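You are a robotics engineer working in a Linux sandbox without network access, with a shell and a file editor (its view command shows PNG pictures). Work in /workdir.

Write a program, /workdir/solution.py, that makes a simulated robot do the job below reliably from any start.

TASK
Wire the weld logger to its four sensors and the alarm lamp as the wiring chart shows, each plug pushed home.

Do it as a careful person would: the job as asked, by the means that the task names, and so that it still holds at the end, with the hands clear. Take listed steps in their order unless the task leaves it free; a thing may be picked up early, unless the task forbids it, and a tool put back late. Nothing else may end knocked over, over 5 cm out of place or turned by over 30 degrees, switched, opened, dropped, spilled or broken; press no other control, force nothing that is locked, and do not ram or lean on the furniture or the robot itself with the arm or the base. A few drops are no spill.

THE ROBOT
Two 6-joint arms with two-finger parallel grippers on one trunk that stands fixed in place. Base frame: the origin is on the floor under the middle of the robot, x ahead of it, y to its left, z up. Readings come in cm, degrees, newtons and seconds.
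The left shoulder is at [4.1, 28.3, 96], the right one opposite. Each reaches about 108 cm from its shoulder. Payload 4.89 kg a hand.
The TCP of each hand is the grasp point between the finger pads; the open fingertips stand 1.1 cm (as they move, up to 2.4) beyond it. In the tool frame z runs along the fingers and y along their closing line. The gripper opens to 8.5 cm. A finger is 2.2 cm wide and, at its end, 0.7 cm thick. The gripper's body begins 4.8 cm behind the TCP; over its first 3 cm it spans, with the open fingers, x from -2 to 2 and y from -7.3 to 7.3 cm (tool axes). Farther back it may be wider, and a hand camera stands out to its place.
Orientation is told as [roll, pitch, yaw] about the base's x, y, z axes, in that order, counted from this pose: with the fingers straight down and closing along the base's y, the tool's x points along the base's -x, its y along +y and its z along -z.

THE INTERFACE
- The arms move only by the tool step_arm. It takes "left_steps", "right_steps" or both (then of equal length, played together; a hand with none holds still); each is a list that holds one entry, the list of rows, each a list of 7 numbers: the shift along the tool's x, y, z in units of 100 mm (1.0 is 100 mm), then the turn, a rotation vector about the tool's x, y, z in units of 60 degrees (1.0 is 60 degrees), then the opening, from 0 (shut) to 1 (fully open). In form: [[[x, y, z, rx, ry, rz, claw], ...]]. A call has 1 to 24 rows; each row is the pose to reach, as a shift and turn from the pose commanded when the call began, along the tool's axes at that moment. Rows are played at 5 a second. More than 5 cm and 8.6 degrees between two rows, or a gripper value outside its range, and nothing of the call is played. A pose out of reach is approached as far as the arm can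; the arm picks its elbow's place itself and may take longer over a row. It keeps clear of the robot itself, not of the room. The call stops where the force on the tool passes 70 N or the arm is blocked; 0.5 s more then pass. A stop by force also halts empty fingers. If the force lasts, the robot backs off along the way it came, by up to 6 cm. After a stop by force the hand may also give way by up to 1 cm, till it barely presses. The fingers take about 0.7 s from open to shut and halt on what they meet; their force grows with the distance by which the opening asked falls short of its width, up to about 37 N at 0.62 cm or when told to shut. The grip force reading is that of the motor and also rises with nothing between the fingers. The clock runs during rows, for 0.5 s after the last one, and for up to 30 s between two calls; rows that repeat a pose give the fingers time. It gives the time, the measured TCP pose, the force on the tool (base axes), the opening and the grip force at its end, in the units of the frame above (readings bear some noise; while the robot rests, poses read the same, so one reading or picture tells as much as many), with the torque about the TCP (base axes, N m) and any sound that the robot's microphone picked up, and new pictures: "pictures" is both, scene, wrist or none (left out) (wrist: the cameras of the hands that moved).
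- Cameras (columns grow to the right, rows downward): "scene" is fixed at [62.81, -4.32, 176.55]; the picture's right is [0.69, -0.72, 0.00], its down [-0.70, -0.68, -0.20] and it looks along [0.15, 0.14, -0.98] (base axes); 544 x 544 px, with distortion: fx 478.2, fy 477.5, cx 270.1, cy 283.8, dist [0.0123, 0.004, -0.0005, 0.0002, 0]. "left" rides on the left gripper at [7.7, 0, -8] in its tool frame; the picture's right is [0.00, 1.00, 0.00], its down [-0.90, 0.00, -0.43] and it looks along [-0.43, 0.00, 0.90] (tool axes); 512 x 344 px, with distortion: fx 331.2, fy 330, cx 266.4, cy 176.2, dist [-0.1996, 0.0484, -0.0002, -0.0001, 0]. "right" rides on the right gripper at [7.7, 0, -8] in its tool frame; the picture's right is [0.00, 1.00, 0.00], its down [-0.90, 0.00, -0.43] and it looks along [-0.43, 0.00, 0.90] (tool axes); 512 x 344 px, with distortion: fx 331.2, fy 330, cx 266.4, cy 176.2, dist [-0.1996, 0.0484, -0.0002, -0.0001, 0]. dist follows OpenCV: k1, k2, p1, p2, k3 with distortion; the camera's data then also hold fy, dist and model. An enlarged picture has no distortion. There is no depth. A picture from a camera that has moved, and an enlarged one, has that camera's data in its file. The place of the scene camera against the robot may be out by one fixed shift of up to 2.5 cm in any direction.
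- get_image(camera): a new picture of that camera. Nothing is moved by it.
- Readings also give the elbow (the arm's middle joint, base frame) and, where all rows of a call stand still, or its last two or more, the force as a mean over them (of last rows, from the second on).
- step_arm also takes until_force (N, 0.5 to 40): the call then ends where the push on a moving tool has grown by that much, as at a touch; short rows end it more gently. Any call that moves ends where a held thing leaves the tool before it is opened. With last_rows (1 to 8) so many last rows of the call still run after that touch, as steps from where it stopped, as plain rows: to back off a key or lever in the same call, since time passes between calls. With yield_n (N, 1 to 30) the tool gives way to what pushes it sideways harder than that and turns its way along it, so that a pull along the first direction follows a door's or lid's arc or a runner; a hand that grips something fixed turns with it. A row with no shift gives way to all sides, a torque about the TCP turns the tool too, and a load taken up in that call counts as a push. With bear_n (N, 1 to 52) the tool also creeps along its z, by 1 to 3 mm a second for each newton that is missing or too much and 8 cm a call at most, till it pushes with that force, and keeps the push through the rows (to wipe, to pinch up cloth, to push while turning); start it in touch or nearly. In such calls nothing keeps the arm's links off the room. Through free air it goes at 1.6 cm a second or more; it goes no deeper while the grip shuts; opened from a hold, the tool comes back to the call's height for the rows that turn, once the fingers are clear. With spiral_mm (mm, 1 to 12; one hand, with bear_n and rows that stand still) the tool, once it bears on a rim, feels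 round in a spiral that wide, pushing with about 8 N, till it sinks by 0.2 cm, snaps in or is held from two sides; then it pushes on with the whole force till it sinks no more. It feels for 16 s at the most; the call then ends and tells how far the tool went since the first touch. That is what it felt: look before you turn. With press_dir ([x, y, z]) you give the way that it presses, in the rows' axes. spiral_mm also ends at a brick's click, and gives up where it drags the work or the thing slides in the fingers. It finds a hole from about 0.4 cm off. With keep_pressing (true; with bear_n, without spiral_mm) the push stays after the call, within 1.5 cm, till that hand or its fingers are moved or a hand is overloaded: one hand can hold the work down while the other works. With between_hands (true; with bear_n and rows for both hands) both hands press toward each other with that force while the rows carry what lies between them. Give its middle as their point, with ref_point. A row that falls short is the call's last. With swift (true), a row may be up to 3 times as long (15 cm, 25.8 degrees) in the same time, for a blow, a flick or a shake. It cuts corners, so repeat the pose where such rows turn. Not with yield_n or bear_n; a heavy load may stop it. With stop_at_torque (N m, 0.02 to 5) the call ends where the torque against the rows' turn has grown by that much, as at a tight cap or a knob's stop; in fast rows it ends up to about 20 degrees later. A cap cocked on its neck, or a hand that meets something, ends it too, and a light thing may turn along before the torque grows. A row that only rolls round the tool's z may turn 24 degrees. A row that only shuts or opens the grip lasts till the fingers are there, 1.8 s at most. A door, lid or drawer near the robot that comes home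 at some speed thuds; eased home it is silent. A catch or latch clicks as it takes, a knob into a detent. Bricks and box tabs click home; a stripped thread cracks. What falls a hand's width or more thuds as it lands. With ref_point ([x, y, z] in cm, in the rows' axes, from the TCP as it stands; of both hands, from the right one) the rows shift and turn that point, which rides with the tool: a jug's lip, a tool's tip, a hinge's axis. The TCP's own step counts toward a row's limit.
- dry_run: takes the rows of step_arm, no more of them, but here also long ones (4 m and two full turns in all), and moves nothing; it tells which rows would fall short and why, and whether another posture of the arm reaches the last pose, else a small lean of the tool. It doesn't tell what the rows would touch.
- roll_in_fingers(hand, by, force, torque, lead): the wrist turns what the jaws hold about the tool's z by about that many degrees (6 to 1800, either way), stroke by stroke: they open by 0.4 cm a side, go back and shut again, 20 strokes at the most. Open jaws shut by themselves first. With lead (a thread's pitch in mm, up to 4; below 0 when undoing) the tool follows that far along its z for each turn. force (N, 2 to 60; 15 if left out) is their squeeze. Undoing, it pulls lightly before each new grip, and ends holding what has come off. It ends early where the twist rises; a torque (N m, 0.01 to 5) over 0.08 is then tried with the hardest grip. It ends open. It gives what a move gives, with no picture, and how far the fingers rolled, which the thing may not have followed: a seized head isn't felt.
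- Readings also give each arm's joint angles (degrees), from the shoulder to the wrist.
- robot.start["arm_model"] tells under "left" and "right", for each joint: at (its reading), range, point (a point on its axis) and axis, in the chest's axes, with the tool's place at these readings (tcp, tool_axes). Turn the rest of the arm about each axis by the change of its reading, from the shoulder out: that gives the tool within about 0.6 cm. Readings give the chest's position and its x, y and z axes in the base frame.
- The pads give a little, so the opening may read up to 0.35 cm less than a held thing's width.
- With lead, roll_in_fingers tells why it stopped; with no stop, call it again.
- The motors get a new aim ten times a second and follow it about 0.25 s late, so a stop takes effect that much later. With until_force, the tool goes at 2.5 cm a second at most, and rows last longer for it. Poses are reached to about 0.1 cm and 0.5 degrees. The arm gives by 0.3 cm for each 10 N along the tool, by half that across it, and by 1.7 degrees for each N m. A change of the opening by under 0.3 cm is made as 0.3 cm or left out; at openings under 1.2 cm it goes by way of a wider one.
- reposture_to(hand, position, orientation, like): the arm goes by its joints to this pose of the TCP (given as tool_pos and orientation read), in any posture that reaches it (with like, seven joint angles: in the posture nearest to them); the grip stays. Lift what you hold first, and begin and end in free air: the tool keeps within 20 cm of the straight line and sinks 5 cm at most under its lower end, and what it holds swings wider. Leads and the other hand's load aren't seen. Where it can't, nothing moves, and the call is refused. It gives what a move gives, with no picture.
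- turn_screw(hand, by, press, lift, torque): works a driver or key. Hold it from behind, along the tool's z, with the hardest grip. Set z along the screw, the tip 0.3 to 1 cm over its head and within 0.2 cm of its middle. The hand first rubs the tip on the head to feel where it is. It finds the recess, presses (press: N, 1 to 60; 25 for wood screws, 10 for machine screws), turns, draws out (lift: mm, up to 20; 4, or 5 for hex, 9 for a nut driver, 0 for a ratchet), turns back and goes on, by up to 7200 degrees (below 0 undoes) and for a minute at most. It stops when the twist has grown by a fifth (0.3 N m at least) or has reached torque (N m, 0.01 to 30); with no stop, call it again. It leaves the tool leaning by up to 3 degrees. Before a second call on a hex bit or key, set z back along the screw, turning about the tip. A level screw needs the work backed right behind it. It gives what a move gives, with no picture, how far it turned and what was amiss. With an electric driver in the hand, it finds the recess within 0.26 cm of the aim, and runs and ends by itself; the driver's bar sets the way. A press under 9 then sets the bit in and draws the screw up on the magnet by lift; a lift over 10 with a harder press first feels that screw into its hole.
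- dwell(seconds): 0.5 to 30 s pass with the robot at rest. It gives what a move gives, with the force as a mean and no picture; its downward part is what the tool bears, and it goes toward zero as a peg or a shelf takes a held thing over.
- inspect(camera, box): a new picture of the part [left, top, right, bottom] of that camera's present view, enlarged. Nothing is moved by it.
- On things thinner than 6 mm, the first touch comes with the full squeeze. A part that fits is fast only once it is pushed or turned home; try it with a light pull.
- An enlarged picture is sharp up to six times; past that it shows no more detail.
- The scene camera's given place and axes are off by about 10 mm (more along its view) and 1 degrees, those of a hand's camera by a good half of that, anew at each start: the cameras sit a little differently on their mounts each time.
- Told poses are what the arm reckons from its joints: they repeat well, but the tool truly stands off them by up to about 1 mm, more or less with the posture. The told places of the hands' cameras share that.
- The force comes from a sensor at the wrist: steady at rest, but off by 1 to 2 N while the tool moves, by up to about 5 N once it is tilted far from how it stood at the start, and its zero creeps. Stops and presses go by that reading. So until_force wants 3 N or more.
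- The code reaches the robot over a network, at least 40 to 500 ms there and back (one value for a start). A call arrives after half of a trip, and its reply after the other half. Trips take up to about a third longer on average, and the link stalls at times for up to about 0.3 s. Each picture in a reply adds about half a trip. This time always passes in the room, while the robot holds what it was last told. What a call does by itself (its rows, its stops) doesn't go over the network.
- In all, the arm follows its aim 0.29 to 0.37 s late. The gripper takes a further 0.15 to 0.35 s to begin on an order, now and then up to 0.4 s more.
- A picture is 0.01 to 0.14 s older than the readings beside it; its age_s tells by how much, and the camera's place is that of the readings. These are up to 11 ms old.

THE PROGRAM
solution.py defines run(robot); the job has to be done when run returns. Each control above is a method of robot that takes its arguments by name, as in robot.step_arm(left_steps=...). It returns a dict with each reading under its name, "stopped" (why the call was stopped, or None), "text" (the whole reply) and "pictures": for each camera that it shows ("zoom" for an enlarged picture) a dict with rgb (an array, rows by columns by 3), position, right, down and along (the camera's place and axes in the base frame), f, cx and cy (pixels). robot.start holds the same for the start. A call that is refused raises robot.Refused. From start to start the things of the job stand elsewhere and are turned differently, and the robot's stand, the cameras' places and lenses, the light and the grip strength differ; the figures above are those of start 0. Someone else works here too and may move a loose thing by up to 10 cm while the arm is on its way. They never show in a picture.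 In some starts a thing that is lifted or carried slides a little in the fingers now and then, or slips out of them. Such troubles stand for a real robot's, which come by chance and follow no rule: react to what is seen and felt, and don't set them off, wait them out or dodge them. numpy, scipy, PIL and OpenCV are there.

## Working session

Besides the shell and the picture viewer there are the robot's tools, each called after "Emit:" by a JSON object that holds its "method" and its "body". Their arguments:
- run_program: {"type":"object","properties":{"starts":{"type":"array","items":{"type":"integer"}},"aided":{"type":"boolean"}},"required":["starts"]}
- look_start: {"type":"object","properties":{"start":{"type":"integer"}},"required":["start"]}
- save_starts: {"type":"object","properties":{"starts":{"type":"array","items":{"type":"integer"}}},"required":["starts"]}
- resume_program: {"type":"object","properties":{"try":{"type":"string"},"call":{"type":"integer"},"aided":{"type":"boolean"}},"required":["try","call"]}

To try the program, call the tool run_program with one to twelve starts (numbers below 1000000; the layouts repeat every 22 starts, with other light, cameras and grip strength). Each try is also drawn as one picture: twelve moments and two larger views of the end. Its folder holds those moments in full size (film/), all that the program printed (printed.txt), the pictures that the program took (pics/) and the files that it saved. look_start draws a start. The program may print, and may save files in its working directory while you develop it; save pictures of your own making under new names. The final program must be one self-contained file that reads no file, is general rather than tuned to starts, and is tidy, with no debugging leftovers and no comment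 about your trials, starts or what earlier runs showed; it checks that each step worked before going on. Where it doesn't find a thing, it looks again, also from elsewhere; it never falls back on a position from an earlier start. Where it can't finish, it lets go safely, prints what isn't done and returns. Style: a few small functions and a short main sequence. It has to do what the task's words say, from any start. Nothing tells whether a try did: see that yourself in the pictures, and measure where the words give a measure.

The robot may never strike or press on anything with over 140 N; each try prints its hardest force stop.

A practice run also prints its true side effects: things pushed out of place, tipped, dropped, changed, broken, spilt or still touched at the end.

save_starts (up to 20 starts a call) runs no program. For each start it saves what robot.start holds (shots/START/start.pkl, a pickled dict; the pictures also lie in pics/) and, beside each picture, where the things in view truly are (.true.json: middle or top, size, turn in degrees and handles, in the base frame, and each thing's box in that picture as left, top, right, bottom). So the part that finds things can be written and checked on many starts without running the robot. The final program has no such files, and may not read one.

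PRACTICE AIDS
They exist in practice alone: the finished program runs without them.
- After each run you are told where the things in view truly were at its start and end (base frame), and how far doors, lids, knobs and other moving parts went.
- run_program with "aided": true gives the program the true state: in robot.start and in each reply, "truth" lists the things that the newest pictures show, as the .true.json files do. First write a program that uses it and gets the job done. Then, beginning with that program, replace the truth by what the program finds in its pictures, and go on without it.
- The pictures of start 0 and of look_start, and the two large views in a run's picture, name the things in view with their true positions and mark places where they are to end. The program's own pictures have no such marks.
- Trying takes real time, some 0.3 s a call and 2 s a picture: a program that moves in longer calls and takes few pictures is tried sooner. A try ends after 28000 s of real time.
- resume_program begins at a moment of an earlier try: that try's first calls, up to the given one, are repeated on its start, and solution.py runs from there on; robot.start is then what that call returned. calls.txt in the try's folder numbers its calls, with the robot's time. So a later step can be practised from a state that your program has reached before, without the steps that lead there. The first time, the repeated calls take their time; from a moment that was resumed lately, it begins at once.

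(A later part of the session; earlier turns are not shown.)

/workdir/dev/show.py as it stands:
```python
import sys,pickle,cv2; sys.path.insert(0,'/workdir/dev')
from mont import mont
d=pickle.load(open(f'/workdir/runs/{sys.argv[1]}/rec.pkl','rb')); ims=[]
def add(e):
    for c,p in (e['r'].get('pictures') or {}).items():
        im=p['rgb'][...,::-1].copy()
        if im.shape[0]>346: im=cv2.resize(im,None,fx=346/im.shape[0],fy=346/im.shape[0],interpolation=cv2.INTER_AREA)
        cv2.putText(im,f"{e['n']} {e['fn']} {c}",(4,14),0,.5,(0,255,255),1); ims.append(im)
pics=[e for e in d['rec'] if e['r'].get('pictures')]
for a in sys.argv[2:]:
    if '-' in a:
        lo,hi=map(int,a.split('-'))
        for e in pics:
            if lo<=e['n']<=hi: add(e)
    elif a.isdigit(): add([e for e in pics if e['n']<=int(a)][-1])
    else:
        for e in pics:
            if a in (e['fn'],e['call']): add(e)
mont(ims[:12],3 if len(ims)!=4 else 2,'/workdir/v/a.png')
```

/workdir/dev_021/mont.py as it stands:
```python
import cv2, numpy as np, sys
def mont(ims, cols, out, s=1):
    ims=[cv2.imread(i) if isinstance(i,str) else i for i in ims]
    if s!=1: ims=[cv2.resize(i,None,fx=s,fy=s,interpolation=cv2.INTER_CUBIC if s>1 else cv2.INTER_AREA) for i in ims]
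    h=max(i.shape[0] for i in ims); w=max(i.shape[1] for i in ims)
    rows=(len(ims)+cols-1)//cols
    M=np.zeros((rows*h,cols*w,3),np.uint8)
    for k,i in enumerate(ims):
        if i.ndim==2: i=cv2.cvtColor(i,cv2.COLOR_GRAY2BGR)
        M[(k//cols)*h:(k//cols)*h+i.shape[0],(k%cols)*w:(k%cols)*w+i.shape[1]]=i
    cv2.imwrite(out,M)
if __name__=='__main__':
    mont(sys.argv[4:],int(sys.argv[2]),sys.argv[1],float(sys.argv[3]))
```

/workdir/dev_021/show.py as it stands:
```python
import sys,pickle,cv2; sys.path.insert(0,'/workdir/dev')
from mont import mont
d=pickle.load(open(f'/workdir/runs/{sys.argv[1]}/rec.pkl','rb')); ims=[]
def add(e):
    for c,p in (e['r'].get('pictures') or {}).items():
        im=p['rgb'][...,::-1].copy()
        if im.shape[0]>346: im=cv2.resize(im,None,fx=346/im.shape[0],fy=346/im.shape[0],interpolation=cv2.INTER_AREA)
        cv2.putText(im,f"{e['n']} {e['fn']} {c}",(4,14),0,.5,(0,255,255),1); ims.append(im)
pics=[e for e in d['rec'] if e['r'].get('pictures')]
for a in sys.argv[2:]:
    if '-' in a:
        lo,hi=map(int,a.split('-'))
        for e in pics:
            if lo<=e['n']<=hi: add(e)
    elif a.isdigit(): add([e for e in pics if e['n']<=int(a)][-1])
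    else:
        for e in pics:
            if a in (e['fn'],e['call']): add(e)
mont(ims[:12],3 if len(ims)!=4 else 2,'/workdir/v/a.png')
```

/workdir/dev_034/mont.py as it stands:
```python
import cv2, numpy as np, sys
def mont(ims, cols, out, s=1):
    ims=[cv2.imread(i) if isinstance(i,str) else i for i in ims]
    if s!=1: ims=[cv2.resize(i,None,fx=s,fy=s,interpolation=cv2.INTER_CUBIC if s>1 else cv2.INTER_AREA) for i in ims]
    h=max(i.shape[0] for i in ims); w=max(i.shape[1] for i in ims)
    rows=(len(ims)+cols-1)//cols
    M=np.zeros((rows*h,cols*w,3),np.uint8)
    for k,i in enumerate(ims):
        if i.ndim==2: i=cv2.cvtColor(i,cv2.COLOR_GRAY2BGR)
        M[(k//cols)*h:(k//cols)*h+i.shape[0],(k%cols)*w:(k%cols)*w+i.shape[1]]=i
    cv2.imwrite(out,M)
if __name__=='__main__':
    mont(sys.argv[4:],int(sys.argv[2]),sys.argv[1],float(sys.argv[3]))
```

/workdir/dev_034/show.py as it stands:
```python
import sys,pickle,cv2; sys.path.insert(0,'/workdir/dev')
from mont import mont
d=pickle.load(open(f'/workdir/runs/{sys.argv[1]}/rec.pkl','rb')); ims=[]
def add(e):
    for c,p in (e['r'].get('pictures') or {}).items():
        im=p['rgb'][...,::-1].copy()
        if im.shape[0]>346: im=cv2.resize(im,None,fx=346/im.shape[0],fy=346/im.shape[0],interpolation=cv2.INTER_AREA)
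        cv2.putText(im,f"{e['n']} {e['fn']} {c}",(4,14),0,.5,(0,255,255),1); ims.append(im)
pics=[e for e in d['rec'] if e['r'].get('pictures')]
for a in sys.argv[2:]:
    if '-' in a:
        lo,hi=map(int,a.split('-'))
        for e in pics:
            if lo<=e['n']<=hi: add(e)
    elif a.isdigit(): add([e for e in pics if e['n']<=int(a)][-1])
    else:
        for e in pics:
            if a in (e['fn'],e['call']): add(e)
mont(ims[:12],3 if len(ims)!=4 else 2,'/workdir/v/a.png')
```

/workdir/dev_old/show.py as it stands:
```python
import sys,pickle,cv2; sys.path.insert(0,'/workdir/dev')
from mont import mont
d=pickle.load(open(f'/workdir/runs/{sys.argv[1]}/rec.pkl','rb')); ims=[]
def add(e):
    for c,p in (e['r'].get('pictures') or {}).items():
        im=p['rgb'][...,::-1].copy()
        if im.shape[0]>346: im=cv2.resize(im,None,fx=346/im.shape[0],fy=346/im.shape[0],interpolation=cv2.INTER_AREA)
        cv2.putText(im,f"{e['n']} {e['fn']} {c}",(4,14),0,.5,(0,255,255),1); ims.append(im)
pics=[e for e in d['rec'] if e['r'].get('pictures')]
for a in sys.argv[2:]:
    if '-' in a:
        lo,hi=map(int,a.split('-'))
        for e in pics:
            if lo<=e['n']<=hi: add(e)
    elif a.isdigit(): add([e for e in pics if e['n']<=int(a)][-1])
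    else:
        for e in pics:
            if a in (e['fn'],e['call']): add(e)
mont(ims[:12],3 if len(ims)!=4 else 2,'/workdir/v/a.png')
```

```bash
cd /workdir && grep -n "" runs/042_start265/log.txt | awk -F'[][]' '{print}' | sed -n '/\[169 /,/\[232 /p' | cut -c1-230 | head -50; python3 - <<'E'
import pickle
d=pickle.load(open('/workdir/runs/042_start265/rec.pkl','rb'))
for e in d['rec']:
    if 172<=e['n']<=183 and e['call']=='step_arm': r=e['r']; print(e['n'],e['fn'],r['left_tool_pos'],r['left_orientation'],r['left_width'],r['left_force'],r['right_tool_pos'])
E
python3 dev/show.py 042_start265 168-186 196-199
```

```text
81:[169 t466] survey: r(69.0,14.9,74.8,-96,0.48)  b(68.3,19.1,74.8,-96,0.70)  b(70.7,18.6,74.8,-94,0.66)  w(73.2,-11.5,74.8,70,0.50) 
82:[169 t466] choose: Hold(side l white [ 73.2 -11.5] sc0.50 ang[70. 12.  0.] w3.1 s-1.2 z76.51 -> C c2.0)
83:[172 t475] look_at_plug: Hold(side l white [ 73.3 -11.6] sc0.37 ang[73. 12.  0.] w3.1 s-0.7 z76.51 -> C c1.7)
84:[176 t485] take: Hold(side l white [ 73.3 -11.6] sc0.37 ang[73. 12.  0.] w3.1 s-0.7 z76.64 -> C c1.7)
85:[177 t497] carry: True
86:   outline tip [0.22 0.04 0.02] rise 0.6 sc 0.58
87:   [180] plug_in step_arm stop=row 17 (left hand): the force on the tool changed by as much as  ['heard: snap'] p=[83.42, 0.52, 79.46] f=[-2.8, 1.0, -1.5] w=1.48
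88:[180 t503] plug_in: True
89:   [182]  step_arm stop= ['heard: pop, thud'] p=[79.38, 0.46, 90.97] f=[-0.7, 0.2, -1.3] w=2.48
90:   outline tip [ 0.16 -0.03  0.  ] rise 0.0 sc 0.57
91:   outline tip [0.18 0.04 0.  ] rise 0.0 sc 0.55
92:   outline tip [0.18 0.05 0.  ] rise 0.0 sc 0.60
93:   outline tip [0.22 0.02 0.  ] rise 0.0 sc 0.62
94:   outline tip [ 0.16 -0.03  0.  ] rise 0.0 sc 0.27
95:   outline tip [0.2  0.03 0.  ] rise 0.0 sc 0.49
96:   outline tip [0.17 0.05 0.  ] rise 0.0 sc 0.50
97:[194 t524] look_at_seats: 
98:['CURRENT', 'GAS FLOW', 'WIRE SPEED', 'ALARM', 'A', 'C']
99:[197 t528] survey: r(69.0,14.9,74.8,-96,0.47)  b(68.3,19.1,74.8,-100,0.68)  b(70.7,18.6,74.8,-95,0.64)  y(77.5,-2.2,74.8,36,0.34) 
100:[197 t528] choose: Hold(side r yellow [77.5 -2.2] sc0.34 ang[36. 12.  0.] w3.1 s-1.8 z76.51 -> E c3.2)
101:[199 t534] look_at_plug: Hold(side r yellow [77.2 -2.5] sc0.62 ang[35. 12.  0.] w3.1 s-1.8 z76.51 -> E c2.6)
102:   [202] take step_arm stop=row 10 (right hand): the force on the tool changed by as much as [] p=[75.73, -3.51, 76.58] f=[-0.6, 1.2, 1.0] w=3.08
103:[203 t545] take: Hold(side r yellow [77.2 -2.5] sc0.62 ang[35. 12.  0.] w3.1 s-1.8 z76.65 -> E c2.6)
104:   [204] carry step_arm stop=row 3 (right hand): the force on the tool changed by as much as  [] p=[75.81, -3.54, 81.59] f=[1.7, 0.9, -0.5] w=1.48
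105:[204 t548] carry: False
106:[205 t551] carry: True
107:[208 t558] lay_down: None
108:[214 t564] survey: r(69.0,14.9,74.8,-94,0.49)  b(68.3,19.1,74.8,-99,0.71)  b(70.7,18.6,74.8,-95,0.65)  y(77.6,-1.8,74.8,41,0.28) 
109:[214 t564] choose: Hold(lead5 l yellow [77.6 -1.8] sc0.28 ang[-45.   0.   0.] w2.0 s-5.2 z76.32 -> None c4.9)
110:[217 t572] look_at_lead: Hold(lead6 l yellow [77.6 -1.8] sc0.28 ang[-49.   0.   0.] w2.0 s-5.2 z76.32 -> None c4.8)
111:[221 t583] take: Hold(lead6 l yellow [77.6 -1.8] sc0.28 ang[-49.   0.   0.] w2.0 s-5.2 z76.44 -> None c4.8)
112:[221 t583] free_spot: [-5.97  6.1   0.  ]
113:[222 t590] carry: True
114:[225 t597] lay_down: None
115:[229 t602] survey: r(69.0,14.9,74.8,-96,0.48)  b(68.3,19.1,74.8,-98,0.72)  b(70.7,18.6,74.8,-95,0.66)  y(71.5,-4.4,74.8,12,0.47) 
116:[229 t602] choose: Hold(side r yellow [71.5 -4.4] sc0.47 ang[12. 12.  0.] w2.7 s-1.8 z76.55 -> E c0.8)
117:[231 t608] look_at_plug: Hold(side r yellow [71.4 -4.5] sc0.68 ang[ 9. 12.  0.] w2.7 s-1.2 z76.55 -> E c0.7)
118:[235 t618] take: Hold(side r yellow [71.4 -4.5] sc0.68 ang[ 9. 12.  0.] w2.7 s-1.1 z76.64 -> E c0.7)
119:[236 t628] carry: True
120:   outline tip [-0.02  0.12  0.84] rise 10.5 sc 0.66
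121:   [239] plug_in step_arm stop=row 19 (right hand): the force on the tool changed by as much as ['heard: snap'] p=[83.58, -7.6, 79.22] f=[-1.5, -0.3, 0.3] w=1.45
122:[239 t635] plug_in: True
123:[244 t643] survey: r(69.0,14.9,74.8,-96,0.48)  b(68.3,19.1,74.8,-99,0.69)  b(70.7,18.6,74.8,-95,0.64) 
124:[244 t643] choose: Hold(end l blue [68.3 19.1] sc0.69 ang[-9. 18.  7.] w6.4 s0.9 z76.53 -> None c6.4)
125:[246 t648] look_at_plug: Hold(end l blue [68.3 19.1] sc0.78 ang[-6. 18.  7.] w6.4 s0.9 z76.53 -> None c9.2)
126:[250 t660] take: Hold(end l blue [68.3 19.1] sc0.78 ang[-6. 18.  7.] w6.4 s0.9 z76.84 -> None c9.2)
127:[250 t660] free_spot: [7.24 6.1  0.  ]
128:[251 t667] carry: True
129:[254 t674] lay_down: None
130:[257 t677] survey: r(70.5,15.2,74.8,-90,0.45)  b(71.9,20.0,74.8,-93,0.75)  b(76.6,22.6,74.8,-56,0.70) 
173 take [73.1, -12.21, 82.49] [-0.1, -12.0, 72.8] 3.04 [0.0, 0.1, -0.1] [42.09, -48.02, 104.02]
174 take [73.11, -12.21, 78.14] [-0.1, -11.9, 72.8] 3.04 [0.5, 0.4, 0.1] [42.09, -48.03, 104.02]
175 take [73.08, -12.2, 76.55] [-0.1, -11.9, 72.8] 3.08 [0.3, 0.1, 1.0] [42.09, -48.03, 104.02]
176 take [73.09, -12.22, 76.64] [-0.1, -11.9, 72.8] 1.48 [0.3, 0.3, 2.9] [42.09, -48.03, 104.02]
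177 carry [80.83, 0.46, 79.33] [0.4, -12.0, 0.3] 1.48 [-1.5, -0.4, -1.0] [42.09, -48.03, 104.01]
179 plug_in [81.73, 0.45, 79.43] [-0.2, -11.7, 0.0] 1.48 [-2.1, -0.2, -1.4] [42.09, -48.03, 104.01]
180 plug_in [83.42, 0.52, 79.46] [0.1, -11.7, -0.3] 1.48 [-2.8, 1.0, -1.5] [42.1, -48.04, 104.01]
181  [83.42, 0.4, 79.46] [0.1, -11.7, -0.3] 2.48 [-1.6, 0.4, -1.3] [42.09, -48.03, 104.02]
182  [79.38, 0.46, 90.97] [0.0, -11.9, -0.3] 2.48 [-0.7, 0.2, -1.3] [42.09, -48.02, 104.02]
183 look_at_seats [81.02, 32.51, 88.98] [0.1, -8.2, 0.1] 8.52 [-0.6, 0.2, -0.7] [41.98, -48.01, 103.99]
```

View /workdir/v/a.png

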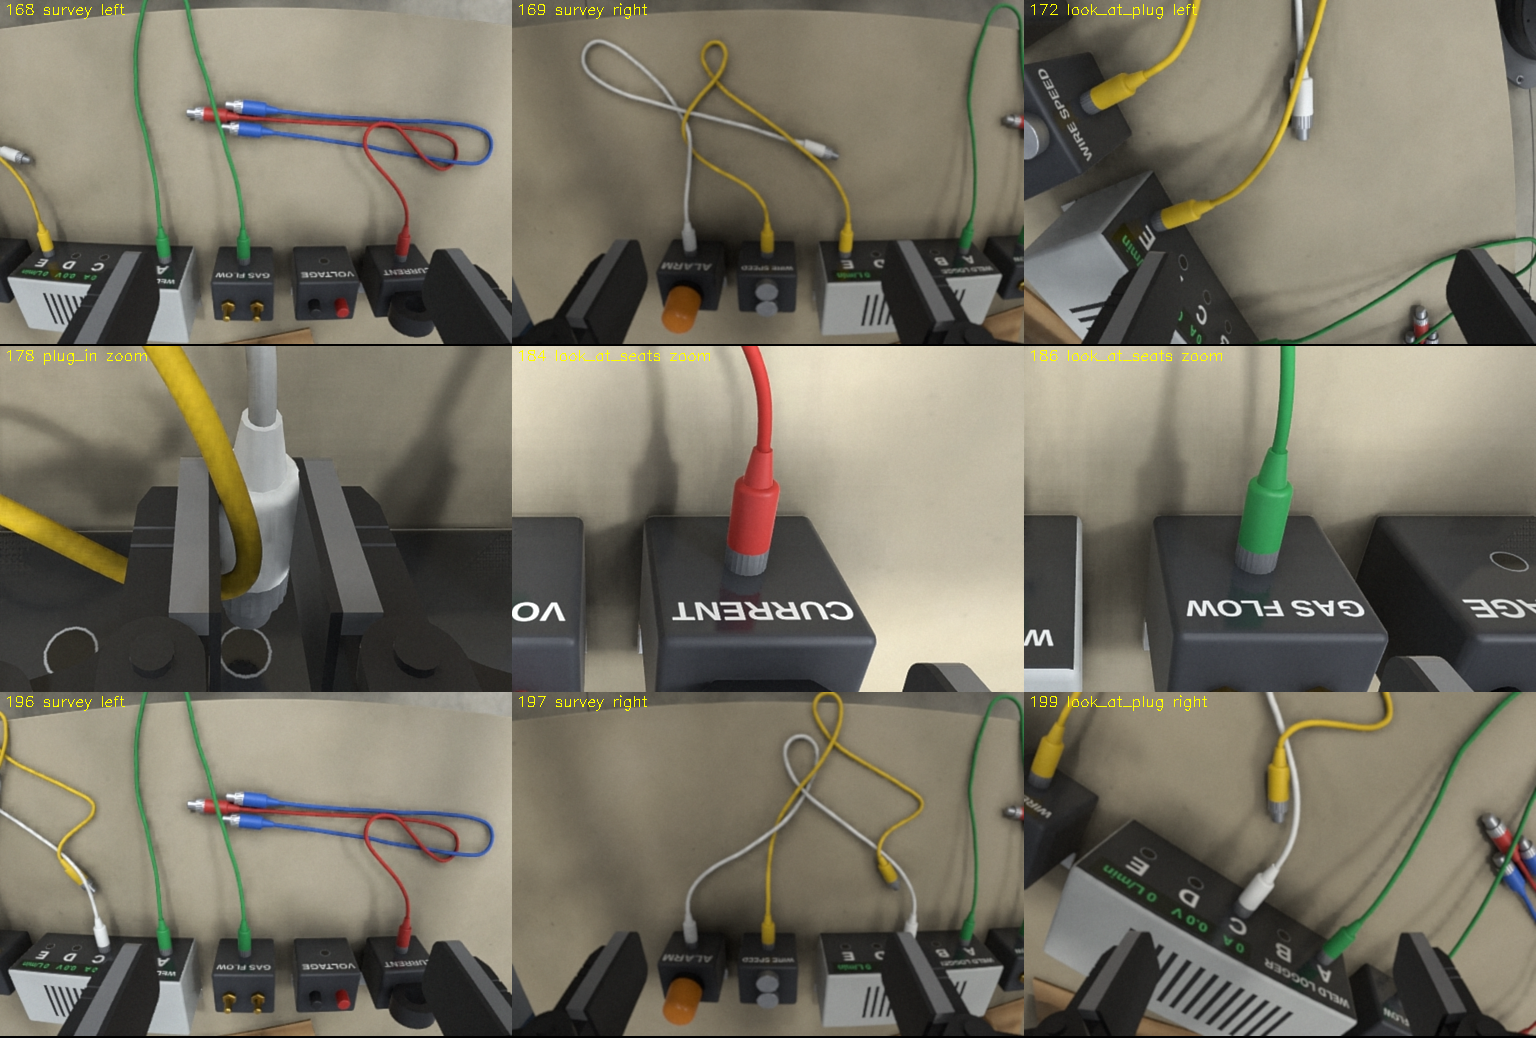

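Emit:
{"method": "run_program", "body": {"starts": [266,267,270,271,272,276,278,280,281,282,284,285]}}

```text
start 266: the program ran to its end; ended at 1144 s after 419 calls; force stops 0; side effects: none; picture: runs/043_start266/film.png
truly, at the start (base frame, cm): red lead middle [60.7, 28.8, 74.4]; red plug middle [61.1, 12.1, 74.7], turned 160.0 degrees; red plug middle [64.3, 12.9, 74.7], turned -169.0 degrees; blue lead middle [72.7, 14.7, 74.5]; blue plug middle [73.2, -1.5, 74.7], turned 12.0 degrees; blue plug middle [77.1, -1.1, 74.7], turned 167.0 degrees; green lead middle [68.2, 22.9, 74.4]; green plug middle [75.3, 7.8, 74.7], turned -154.0 degrees; green plug middle [78.5, 10.1, 74.7], turned -149.0 degrees; yellow lead middle [63.6, -26.9, 74.3]; yellow plug middle [61.4, -10.5, 74.7], turned 11.0 degrees; yellow plug middle [65.4, -10.4, 74.7], turned 65.0 degrees; white lead middle [83.6, -35.8, 74.3]; white plug middle [79.9, -21.7, 74.7], turned 77.0 degrees; white plug middle [83.1, -19.2, 74.7], turned 47.0 degrees
truly, at the end (base frame, cm): red lead middle [72.4, 15.6, 75.9]; red plug middle [84.2, 32.0, 77.6], turned 93.0 degrees; red plug middle [84.2, -0.5, 77.6], turned 98.0 degrees; blue lead middle [72.7, 7.4, 76.2]; blue plug middle [84.2, 22.5, 77.6], turned 85.0 degrees; blue plug middle [84.2, -8.5, 77.6], turned 177.0 degrees; green lead middle [71.0, 9.6, 75.9]; green plug middle [84.2, 13.0, 77.6], turned 88.0 degrees; green plug middle [84.2, 3.5, 77.6], turned 90.0 degrees; yellow lead middle [71.3, -12.2, 76.0]; yellow plug middle [84.2, -12.5, 77.6], turned -93.0 degrees; yellow plug middle [84.2, -22.0, 77.7], turned -135.0 degrees; white lead middle [70.0, -17.6, 75.4]; white plug middle [84.2,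 -4.5, 77.6], turned -88.0 degrees; white plug middle [84.2, -31.5, 77.6], turned -68.0 degrees
home 10 calls 419

start 267: the program ran to its end; ended at 908 s after 320 calls; force stops 0; side effects: none; picture: runs/043_start267/film.png
truly, at the start (base frame, cm): red lead middle [61.5, 32.8, 74.3]; red plug middle [63.3, 16.3, 74.7], turned -174.0 degrees; red plug middle [67.2, 17.2, 74.7], turned 177.0 degrees; blue lead middle [74.9, 17.1, 74.3]; blue plug middle [71.9, 2.6, 74.7], turned -25.0 degrees; blue plug middle [75.3, 0.5, 74.7], turned 80.0 degrees; green lead middle [83.2, 26.9, 74.3]; green plug middle [78.5, 12.0, 74.7], turned -16.0 degrees; green plug middle [82.0, 10.1, 74.7], turned -18.0 degrees; yellow lead middle [61.3, -21.5, 74.3]; yellow plug middle [64.7, -5.2, 74.7], turned -18.0 degrees; yellow plug middle [68.5, -6.5, 74.7], turned -18.0 degrees; white lead middle [80.1, -29.0, 74.3]; white plug middle [76.8, -13.5, 74.7], turned 41.0 degrees; white plug middle [80.6, -12.2, 74.7], turned 25.0 degrees
truly, at the end (base frame, cm): red lead middle [72.3, 15.7, 75.9]; red plug middle [84.2, 32.0, 77.6], turned -95.0 degrees; red plug middle [84.2, -0.5, 77.6], turned -92.0 degrees; blue lead middle [71.0, 6.4, 75.5]; blue plug middle [84.2, -8.5, 77.6], turned 115.0 degrees; blue plug middle [84.2, 22.5, 77.6], turned 99.0 degrees; green lead middle [69.5, 12.0, 75.2]; green plug middle [84.2, 13.0, 77.6], turned 103.0 degrees; green plug middle [84.2, 3.5, 77.6], turned 98.0 degrees; yellow lead middle [70.0, -22.0, 75.6]; yellow plug middle [84.2, -22.0, 77.6], turned -88.0 degrees; yellow plug middle [84.2, -12.5, 77.6], turned 82.0 degrees; white lead middle [76.5, -22.8, 75.3]; white plug middle [84.2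, -31.5, 77.6], turned -84.0 degrees; white plug middle [84.2, -4.5, 77.6], turned -82.0 degrees
home 10 calls 320

start 270: the program ran to its end; ended at 932 s after 367 calls; force stops 0; side effects: none; picture: runs/043_start270/film.png
truly, at the start (base frame, cm): red lead middle [73.4, 14.4, 74.3]; red plug middle [71.1, -2.4, 74.7], turned 40.0 degrees; red plug middle [75.1, -1.6, 74.7], turned 21.0 degrees; blue lead middle [57.4, 20.4, 72.3]; blue plug middle [64.3, 5.7, 74.8], turned -142.0 degrees; blue plug middle [67.7, 8.2, 74.7], turned -143.0 degrees; green lead middle [74.8, 26.4, 74.4]; green plug middle [79.7, 9.8, 74.8], turned -147.0 degrees; green plug middle [83.9, 13.4, 74.7], turned 22.0 degrees; yellow lead middle [62.0, -31.9, 74.3]; yellow plug middle [64.4, -15.4, 74.7], turned 6.0 degrees; yellow plug middle [68.3, -16.6, 74.7], turned -10.0 degrees; white lead middle [72.1, -29.1, 74.3]; white plug middle [76.0, -13.1, 74.7], turned 156.0 degrees; white plug middle [79.7, -14.3, 74.7], turned 14.0 degrees
truly, at the end (base frame, cm): red lead middle [73.0, 15.9, 75.8]; red plug middle [84.2, -0.5, 77.6], turned 90.0 degrees; red plug middle [84.2, 32.0, 77.6], turned -128.0 degrees; blue lead middle [71.7, 7.8, 75.5]; blue plug middle [84.2, 22.5, 77.6], turned -90.0 degrees; blue plug middle [84.2, -8.5, 77.6], turned -91.0 degrees; green lead middle [74.5, 14.4, 76.0]; green plug middle [84.2, 13.0, 77.6], turned 90.0 degrees; green plug middle [84.2, 3.5, 77.6], turned 91.0 degrees; yellow lead middle [69.1, -19.9, 75.3]; yellow plug middle [84.2, -22.0, 77.6], turned 22.0 degrees; yellow plug middle [84.2, -12.5, 77.6], turned 90.0 degrees; white lead middle [69.5, -17.6, 75.4]; white plug middle [84.2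, -4.5, 77.6], turned 87.0 degrees; white plug middle [84.2, -31.5, 77.6], turned -62.0 degrees
home 10 calls 367

start 271: the program ran to its end; ended at 878 s after 329 calls; force stops 0; side effects: none; picture: runs/043_start271/film.png
truly, at the start (base frame, cm): red lead middle [61.2, 15.3, 74.4]; red plug middle [61.2, -1.1, 74.7], turned -176.0 degrees; red plug middle [63.7, -1.1, 74.7], turned -171.0 degrees; blue lead middle [67.9, 8.7, 74.3]; blue plug middle [74.2, -6.6, 74.7], turned 28.0 degrees; blue plug middle [77.7, -4.8, 74.7], turned 41.0 degrees; green lead middle [72.3, 21.8, 74.3]; green plug middle [76.5, 5.7, 74.7], turned 62.0 degrees; green plug middle [80.2, 7.1, 74.7], turned 36.0 degrees; yellow lead middle [62.5, -31.4, 74.3]; yellow plug middle [63.8, -14.8, 74.7], turned -1.0 degrees; yellow plug middle [67.7, -15.6, 74.7], turned 53.0 degrees; white lead middle [78.9, -36.2, 74.3]; white plug middle [78.4, -19.6, 74.7], turned 30.0 degrees; white plug middle [82.4, -20.0, 74.7], turned 10.0 degrees
truly, at the end (base frame, cm): red lead middle [73.1, 10.6, 76.4]; red plug middle [84.2, -5.5, 77.6], turned 89.0 degrees; red plug middle [84.2, 27.0, 77.5], turned -172.0 degrees; blue lead middle [70.3, 1.7, 75.3]; blue plug middle [84.2, -13.5, 77.6], turned 142.0 degrees; blue plug middle [84.2, 17.5, 77.6], turned -126.0 degrees; green lead middle [68.4, 5.9, 75.1]; green plug middle [84.2, -1.5, 77.6], turned 146.0 degrees; green plug middle [84.2, 8.0, 77.5], turned -179.0 degrees; yellow lead middle [68.6, -22.9, 75.6]; yellow plug middle [84.2, -27.0, 77.5], turned -55.0 degrees; yellow plug middle [84.2, -17.5, 77.6], turned 87.0 degrees; white lead middle [71.2, -23.0, 75.4]; white plug middle [84.2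, -36.5, 77.6], turned 61.0 degrees; white plug middle [84.2, -9.5, 77.6], turned 84.0 degrees
home 10 calls 329

start 272: the program ran to its end; ended at 959 s after 382 calls; force stops 0; side effects: none; picture: runs/043_start272/film.png
truly, at the start (base frame, cm): red lead middle [71.5, 25.2, 74.6]; red plug middle [69.1, 8.3, 74.7], turned 172.0 degrees; red plug middle [72.2, 9.7, 74.7], turned -164.0 degrees; blue lead middle [68.8, 35.1, 74.3]; blue plug middle [67.9, 18.6, 74.7], turned 119.0 degrees; blue plug middle [72.2, 18.7, 74.7], turned 4.0 degrees; green lead middle [80.5, 24.1, 74.3]; green plug middle [78.3, 8.0, 74.7], turned 2.0 degrees; green plug middle [82.3, 7.4, 74.7], turned -2.0 degrees; yellow lead middle [59.5, -17.5, 74.0]; yellow plug middle [62.1, -1.1, 74.7], turned -16.0 degrees; yellow plug middle [66.0, -2.2, 74.7], turned -16.0 degrees; white lead middle [81.1, -21.9, 74.3]; white plug middle [75.6, -7.0, 74.7], turned 52.0 degrees; white plug middle [79.1, -5.2, 74.7], turned 35.0 degrees
truly, at the end (base frame, cm): red lead middle [75.9, 27.7, 76.5]; red plug middle [84.2, 42.0, 77.6], turned -91.0 degrees; red plug middle [84.2, 9.5, 77.6], turned -90.0 degrees; blue lead middle [71.8, 17.1, 76.0]; blue plug middle [84.2, 32.5, 77.6], turned -90.0 degrees; blue plug middle [84.2, 1.5, 77.6], turned 90.0 degrees; green lead middle [68.6, 18.6, 75.3]; green plug middle [84.2, 23.0, 77.7], turned -85.0 degrees; green plug middle [84.2, 13.5, 77.6], turned -95.0 degrees; yellow lead middle [69.8, -10.9, 75.3]; yellow plug middle [84.2, -12.0, 77.6], turned -90.0 degrees; yellow plug middle [84.2, -2.5, 77.6], turned 82.0 degrees; white lead middle [75.8, -11.6, 75.4]; white plug middle [84.2, 5.5, 77.6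], turned 77.0 degrees; white plug middle [84.2, -21.5, 77.6], turned 89.0 degrees
home 10 calls 382

start 276: the program ran to its end; ended at 2937 s after 935 calls; force stops 0; side effects: none; picture: runs/043_start276/film.png
truly, at the start (base frame, cm): red lead middle [62.2, 18.8, 74.3]; red plug middle [62.0, 2.3, 74.7], turned 21.0 degrees; red plug middle [66.0, 2.6, 74.7], turned 24.0 degrees; blue lead middle [65.5, 31.3, 74.3]; blue plug middle [69.1, 15.1, 74.7], turned 23.0 degrees; blue plug middle [72.8, 16.4, 74.7], turned 92.0 degrees; green lead middle [80.6, 23.2, 74.3]; green plug middle [79.5, 7.1, 74.7], turned 5.0 degrees; green plug middle [83.5, 6.6, 74.7], turned 1.0 degrees; yellow lead middle [67.7, -29.3, 74.3]; yellow plug middle [66.3, -12.7, 74.7], turned 8.0 degrees; yellow plug middle [70.3, -12.9, 74.7], turned 62.0 degrees; white lead middle [81.1, -27.7, 74.3]; white plug middle [75.7, -12.0, 74.7], turned 47.0 degrees; white plug middle [79.6, -11.1, 74.7], turned 28.0 degrees
truly, at the end (base frame, cm): red lead middle [62.9, 27.0, 73.5]; red plug middle [84.2, 32.0, 77.6], turned 145.0 degrees; red plug middle [59.8, 6.6, 74.8], turned 15.0 degrees; blue lead middle [69.9, 7.3, 76.0]; blue plug middle [84.2, -8.5, 77.6], turned -87.0 degrees; blue plug middle [84.2, 22.5, 77.6], turned 115.0 degrees; green lead middle [69.1, 10.9, 75.3]; green plug middle [84.2, 13.0, 77.6], turned 94.0 degrees; green plug middle [84.2, 3.5, 77.6], turned 98.0 degrees; yellow lead middle [68.9, -19.3, 75.5]; yellow plug middle [84.2, -22.0, 77.6], turned -67.0 degrees; yellow plug middle [84.2, -12.5, 77.6], turned -90.0 degrees; white lead middle [69.6, -17.3, 75.5]; white plug middle [84.2, -4.5, 77.6], turned 56.0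 degrees; white plug middle [84.2, -31.5, 77.6], turned -54.0 degrees
Not done: no plug is seen to be home in B
home 9 calls 935

start 278: the program ran to its end; ended at 888 s after 356 calls; force stops 0; side effects: none; picture: runs/043_start278/film.png
truly, at the start (base frame, cm): red lead middle [63.4, 20.2, 74.3]; red plug middle [61.2, 3.8, 74.7], turned 133.0 degrees; red plug middle [67.6, 3.9, 74.7], turned -168.0 degrees; blue lead middle [65.3, 10.3, 74.4]; blue plug middle [65.8, -6.3, 74.7], turned -170.0 degrees; blue plug middle [69.8, -5.7, 74.7], turned -175.0 degrees; green lead middle [79.1, 26.9, 74.3]; green plug middle [77.4, 10.4, 74.7], turned 40.0 degrees; green plug middle [81.4, 10.4, 74.7], turned 16.0 degrees; yellow lead middle [61.6, -31.0, 74.3]; yellow plug middle [65.2, -14.8, 74.7], turned -18.0 degrees; yellow plug middle [68.9, -16.2, 74.7], turned -18.0 degrees; white lead middle [79.5, -42.8, 74.3]; white plug middle [79.6, -26.2, 74.7], turned 28.0 degrees; white plug middle [83.5, -26.7, 74.7], turned 9.0 degrees
truly, at the end (base frame, cm): red lead middle [72.4, 10.6, 75.5]; red plug middle [84.2, 27.0, 77.6], turned -96.0 degrees; red plug middle [84.2, -5.5, 77.5], turned 98.0 degrees; blue lead middle [71.5, -1.9, 75.7]; blue plug middle [84.2, -13.5, 77.6], turned -93.0 degrees; blue plug middle [84.2, 17.5, 77.6], turned 100.0 degrees; green lead middle [68.0, 3.4, 75.2]; green plug middle [84.2, -1.5, 77.6], turned -101.0 degrees; green plug middle [84.2, 8.0, 77.6], turned 93.0 degrees; yellow lead middle [71.1, -16.8, 75.4]; yellow plug middle [84.2, -17.5, 77.6], turned -88.0 degrees; yellow plug middle [84.2, -27.0, 77.6], turned -32.0 degrees; white lead middle [71.0, -23.1, 75.5]; white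 plug middle [84.2, -36.5, 77.6], turned -78.0 degrees; white plug middle [84.2, -9.5, 77.6], turned -85.0 degrees
home 10 calls 356

start 280: the program ran to its end; ended at 940 s after 363 calls; force stops 0; side effects: none; picture: runs/043_start280/film.png
truly, at the start (base frame, cm): red lead middle [67.5, 12.1, 74.4]; red plug middle [72.1, -4.4, 74.7], turned 25.0 degrees; red plug middle [75.3, -1.7, 74.7], turned 19.0 degrees; blue lead middle [63.6, 18.8, 74.3]; blue plug middle [66.5, 2.5, 74.7], turned 134.0 degrees; blue plug middle [70.3, 3.5, 74.7], turned -162.0 degrees; green lead middle [81.9, 20.3, 74.3]; green plug middle [78.4, 4.7, 74.7], turned -7.0 degrees; green plug middle [82.2, 3.4, 74.7], turned -10.0 degrees; yellow lead middle [55.3, -26.4, 69.4]; yellow plug middle [61.9, -12.9, 74.8], turned -33.0 degrees; yellow plug middle [64.7, -16.0, 74.8], turned -40.0 degrees; white lead middle [81.1, -27.2, 74.3]; white plug middle [76.8, -11.2, 74.7], turned 43.0 degrees; white plug middle [80.8, -10.6, 74.7], turned 24.0 degrees
truly, at the end (base frame, cm): red lead middle [70.1, 10.0, 75.7]; red plug middle [84.2, -5.5, 77.6], turned 116.0 degrees; red plug middle [84.2, 27.0, 77.6], turned -92.0 degrees; blue lead middle [72.3, 1.9, 75.9]; blue plug middle [84.2, 17.5, 77.6], turned -107.0 degrees; blue plug middle [84.2, -13.5, 77.6], turned 86.0 degrees; green lead middle [70.7, 9.1, 75.4]; green plug middle [84.2, 8.0, 77.6], turned 83.0 degrees; green plug middle [84.2, -1.5, 77.6], turned -94.0 degrees; yellow lead middle [69.1, -24.6, 75.4]; yellow plug middle [84.2, -27.0, 77.6], turned -90.0 degrees; yellow plug middle [84.2, -17.5, 77.6], turned -91.0 degrees; white lead middle [78.1, -23.6, 75.5]; white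 plug middle [84.2, -9.5, 77.6], turned -92.0 degrees; white plug middle [84.2, -36.5, 77.6], turned 92.0 degrees
home 10 calls 363

start 281: the program ran to its end; ended at 780 s after 306 calls; force stops 0; side effects: none; picture: runs/043_start281/film.png
truly, at the start (base frame, cm): red lead middle [65.1, 39.2, 74.4]; red plug middle [61.3, 22.9, 74.8], turned 172.0 degrees; red plug middle [65.3, 22.7, 74.7], turned 175.0 degrees; blue lead middle [66.1, 27.8, 74.3]; blue plug middle [62.7, 11.4, 74.7], turned 36.0 degrees; blue plug middle [66.7, 11.3, 74.7], turned 107.0 degrees; green lead middle [73.9, 31.4, 74.3]; green plug middle [75.8, 14.9, 74.7], turned 156.0 degrees; green plug middle [79.6, 15.8, 74.7], turned 142.0 degrees; yellow lead middle [68.0, -25.5, 74.3]; yellow plug middle [65.4, -9.1, 74.7], turned 14.0 degrees; yellow plug middle [69.4, -9.0, 74.7], turned 66.0 degrees; white lead middle [72.5, -10.0, 74.3]; white plug middle [72.5, 6.8, 74.7], turned -2.0 degrees; white plug middle [76.2, 5.2, 74.7], turned -16.0 degrees
truly, at the end (base frame, cm): red lead middle [72.3, 25.7, 75.7]; red plug middle [84.2, 42.0, 77.6], turned -93.0 degrees; red plug middle [84.2, 9.5, 77.6], turned 100.0 degrees; blue lead middle [71.8, 17.0, 75.9]; blue plug middle [84.2, 32.5, 77.6], turned 103.0 degrees; blue plug middle [84.2, 1.5, 77.6], turned -142.0 degrees; green lead middle [68.1, 19.3, 75.1]; green plug middle [84.2, 13.5, 77.6], turned 103.0 degrees; green plug middle [84.2, 23.0, 77.6], turned -177.0 degrees; yellow lead middle [69.5, -10.9, 75.3]; yellow plug middle [84.2, -12.0, 77.6], turned 55.0 degrees; yellow plug middle [84.2, -2.5, 77.6], turned -58.0 degrees; white lead middle [69.5, -8.6, 75.4]; white plug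 middle [84.2, 5.5, 77.6], turned 67.0 degrees; white plug middle [84.2, -21.5, 77.6], turned -83.0 degrees
home 10 calls 306

start 282: the program ran to its end; ended at 766 s after 302 calls; force stops 0; side effects: none; picture: runs/043_start282/film.png
truly, at the start (base frame, cm): red lead middle [67.7, 14.9, 74.3]; red plug middle [68.6, -1.9, 74.7], turned 162.0 degrees; red plug middle [72.4, -0.6, 74.7], turned -167.0 degrees; blue lead middle [71.1, 23.2, 74.3]; blue plug middle [69.3, 6.6, 74.7], turned 16.0 degrees; blue plug middle [73.3, 6.7, 74.7], turned 43.0 degrees; green lead middle [80.4, 22.4, 74.3]; green plug middle [77.4, 6.1, 74.7], turned 36.0 degrees; green plug middle [81.4, 5.8, 74.7], turned 12.0 degrees; yellow lead middle [63.1, -29.9, 74.3]; yellow plug middle [62.9, -13.3, 74.7], turned 3.0 degrees; yellow plug middle [66.9, -13.7, 74.7], turned 58.0 degrees; white lead middle [80.7, -36.1, 74.3]; white plug middle [80.8, -19.5, 74.7], turned 28.0 degrees; white plug middle [84.7, -20.0, 74.7], turned 9.0 degrees
truly, at the end (base frame, cm): red lead middle [70.2, 16.3, 75.5]; red plug middle [84.2, -0.5, 77.6], turned -93.0 degrees; red plug middle [84.2, 32.0, 77.6], turned -172.0 degrees; blue lead middle [69.9, 6.9, 75.6]; blue plug middle [84.2, -8.5, 77.6], turned 93.0 degrees; blue plug middle [84.2, 22.5, 77.6], turned -81.0 degrees; green lead middle [68.0, 8.9, 75.3]; green plug middle [84.2, 3.5, 77.6], turned -90.0 degrees; green plug middle [84.2, 13.0, 77.6], turned 90.0 degrees; yellow lead middle [68.6, -18.6, 75.7]; yellow plug middle [84.2, -22.0, 77.6], turned -171.0 degrees; yellow plug middle [84.2, -12.5, 77.6], turned 89.0 degrees; white lead middle [70.9, -18.1, 76.0]; white plug middle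 [84.2, -31.5, 77.6], turned 87.0 degrees; white plug middle [84.2, -4.5, 77.6], turned -85.0 degrees
home 10 calls 302

start 284: the program ran to its end; ended at 879 s after 316 calls; force stops 0; side effects: none; picture: runs/043_start284/film.png
truly, at the start (base frame, cm): red lead middle [60.9, 16.0, 74.2]; red plug middle [65.1, -0.1, 74.7], turned -160.0 degrees; red plug middle [68.8, 1.4, 74.7], turned -160.0 degrees; blue lead middle [69.4, 26.3, 74.3]; blue plug middle [68.0, 9.8, 74.7], turned 26.0 degrees; blue plug middle [72.0, 9.9, 74.7], turned 39.0 degrees; green lead middle [82.9, 26.4, 74.3]; green plug middle [80.8, 11.6, 74.7], turned -13.0 degrees; green plug middle [81.7, 9.9, 74.7], turned 110.0 degrees; yellow lead middle [68.3, -29.5, 74.3]; yellow plug middle [66.2, -13.1, 74.7], turned 10.0 degrees; yellow plug middle [70.2, -13.0, 74.7], turned 65.0 degrees; white lead middle [77.9, -24.4, 74.3]; white plug middle [76.8, -7.8, 74.7], turned 32.0 degrees; white plug middle [80.8, -8.0, 74.7], turned 13.0 degrees
truly, at the end (base frame, cm): red lead middle [71.9, 15.5, 75.6]; red plug middle [84.2, 32.0, 77.6], turned -93.0 degrees; red plug middle [84.2, -0.5, 77.6], turned 68.0 degrees; blue lead middle [69.8, 7.2, 75.6]; blue plug middle [84.2, -8.5, 77.6], turned -93.0 degrees; blue plug middle [84.2, 22.5, 77.6], turned 102.0 degrees; green lead middle [71.4, 14.2, 75.2]; green plug middle [84.2, 13.0, 77.6], turned 93.0 degrees; green plug middle [84.2, 3.5, 77.6], turned 97.0 degrees; yellow lead middle [68.8, -18.7, 75.2]; yellow plug middle [84.2, -22.0, 77.6], turned 78.0 degrees; yellow plug middle [84.2, -12.5, 77.6], turned 86.0 degrees; white lead middle [76.8, -19.3, 76.1]; white plug middle [84.2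, -4.5, 77.6], turned -46.0 degrees; white plug middle [84.2, -31.5, 77.6], turned 88.0 degrees
home 10 calls 316

start 285: the program ran to its end; ended at 912 s after 355 calls; force stops 0; side effects: none; picture: runs/043_start285/film.png
truly, at the start (base frame, cm): red lead middle [60.4, 14.5, 74.0]; red plug middle [66.4, -1.0, 74.7], turned -152.0 degrees; red plug middle [69.9, 0.9, 74.7], turned -152.0 degrees; blue lead middle [75.3, 30.0, 74.3]; blue plug middle [69.1, 14.6, 74.7], turned -2.0 degrees; blue plug middle [73.0, 13.5, 74.7], turned 22.0 degrees; green lead middle [81.6, 15.6, 74.3]; green plug middle [77.3, 0.2, 74.7], turned 8.0 degrees; green plug middle [81.1, -1.0, 74.7], turned -13.0 degrees; yellow lead middle [67.5, -33.6, 74.3]; yellow plug middle [63.7, -17.5, 74.7], turned 16.0 degrees; yellow plug middle [67.7, -17.0, 74.7], turned 71.0 degrees; white lead middle [80.8, -36.2, 74.3]; white plug middle [79.9, -20.3, 74.7], turned 34.0 degrees; white plug middle [83.8, -19.6, 74.7], turned 17.0 degrees
truly, at the end (base frame, cm): red lead middle [74.6, 13.8, 76.0]; red plug middle [84.2, 32.0, 77.5], turned -93.0 degrees; red plug middle [84.2, -0.4, 77.5], turned 136.0 degrees; blue lead middle [71.5, 9.9, 75.7]; blue plug middle [84.2, -8.5, 77.6], turned 86.0 degrees; blue plug middle [84.2, 22.5, 77.6], turned 133.0 degrees; green lead middle [77.5, -1.1, 75.6]; green plug middle [84.2, 3.5, 77.6], turned -98.0 degrees; green plug middle [84.2, 13.0, 77.6], turned 91.0 degrees; yellow lead middle [68.6, -17.3, 75.3]; yellow plug middle [84.2, -22.0, 77.6], turned -92.0 degrees; yellow plug middle [84.2, -12.5, 77.6], turned -50.0 degrees; white lead middle [71.8, -18.1, 75.8]; white plug middle [84.2,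 -4.5, 77.6], turned -88.0 degrees; white plug middle [84.2, -31.5, 77.6], turned -89.0 degrees
home 10 calls 355
```

```bash
cd /workdir && python3 dev/sum.py 043_start276 -f | grep -v "SEATS\|^$" | cut -c1-170 | head -90
```

```text
===== 043_start276
[26] g79,7 g83,6 r62,2 r66,2 b69,15 b73,16 w76,-12 w79,-11 y66,-13 y70,-13
29 side l r62,2 >CURR c0.0 snap
[42] g83,6 g79,7 r59,8 b69,15 b73,16 w79,-11 w76,-12 y70,-13 y66,-13
44 side l b73,17 s-1.2 >VOLT c0.1 snap
[57] g79,7 g83,6 r59,8 b69,14 w79,-11 w76,-12 y66,-13 y70,-13
59 end l g83,7 c3.2 to [-8.15 -0.19
[70] g75,6 g79,7 r59,8 b69,14 w76,-12 w79,-11 y66,-13 y70,-13
73 end l w80,-11 c3.6 to [-4.2 5.41
[85] g75,6 g79,7 r59,8 b69,14 w75,-6 w71,-8 y66,-13 y70,-13
88 side r w75,-6 >ALAR c0.0 snap
[101] g75,6 g79,7 r59,8 b69,14 w73,-21 y70,-13 y66,-13
103 side r y66,-13 >WIRE c0.0 snap
[116] g75,6 g79,7 r59,8 b69,14 w73,-21 y70,-12
118 side r w73,-21 >C c0.0 snap
[132] g75,6 g79,7 r59,8 b69,14 y76,-8
134 side r y76,-8 >E c0.1 snap
[147] g75,6 g79,7 r59,8 b69,14
150 side r b69,14 >D c0.0 snap
[166] g79,7 g75,6
166 fish l r58,32 c4.0 sc0.00
[179] g75,6 g79,7
181 side l g79,7 ln7. >GAS  c1.0 snap
[197] g70,3
199 side l g70,3 >A c0.0 snap
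[215] 
215 fish l r58,32 c10.8 sc0.00
[228] 
228 fish l r58,32 c14.8 sc0.00
[241] 
241 fish l r58,32 c21.0 sc0.00
[254] 
254 fish l r58,32 c26.8 sc0.00
[267] 
267 fish l r58,32 c28.7 sc0.00
[280] 
280 fish l r58,32 c33.8 sc0.00
[293] 
293 fish l r58,32 c39.9 sc0.00
[306] 
306 fish l r58,32 c46.9 sc0.00
[319] 
319 fish l r58,32 c50.9 sc0.00
[332] 
332 fish l r58,32 c57.9 sc0.00
[345] 
345 fish l r58,32 c57.8 sc0.00
[358] 
358 fish l r58,32 c62.9 sc0.00
[371] 
371 fish l r58,32 c70.9 sc0.00
[384] 
384 fish l r58,32 c73.8 sc0.00
[397] 
397 fish l r58,32 c81.9 sc0.00
[410] 
410 fish l r58,32 c82.9 sc0.00
[423] 
423 fish l r58,32 c90.9 sc0.00
[436] 
436 fish l r58,32 c93.9 sc0.00
[449] 
449 fish l r58,32 c97.9 sc0.00
[462] 
462 fish l r58,32 c106.9 sc0.00
[475] 
475 fish l r58,32 c108.9 sc0.00
[488] 
488 fish l r58,32 c116.0 sc0.00
[501] 
501 fish l r58,32 c117.8 sc0.00
[514] 
514 fish l r58,32 c124.0 sc0.00
[527] 
527 fish l r58,32 c132.0 sc0.00
[540] 
540 fish l r58,32 c136.0 sc0.00
[553] 
553 fish l r58,32 c143.0 sc0.00
[566] 
566 fish l r58,32 c148.0 sc0.00
[579] 
579 fish l r58,32 c152.1 sc0.00
[592] 
592 fish l r58,32 c159.1 sc0.00
[605] 
605 fish l r58,32 c163.1 sc0.00
[618] 
618 fish l r58,32 c161.9 sc0.00
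[631] 
```

```bash
cd /workdir && python3 dev/show.py 043_start276 25 41 146 161-166 178 210-215
```

```text
(no output)
```

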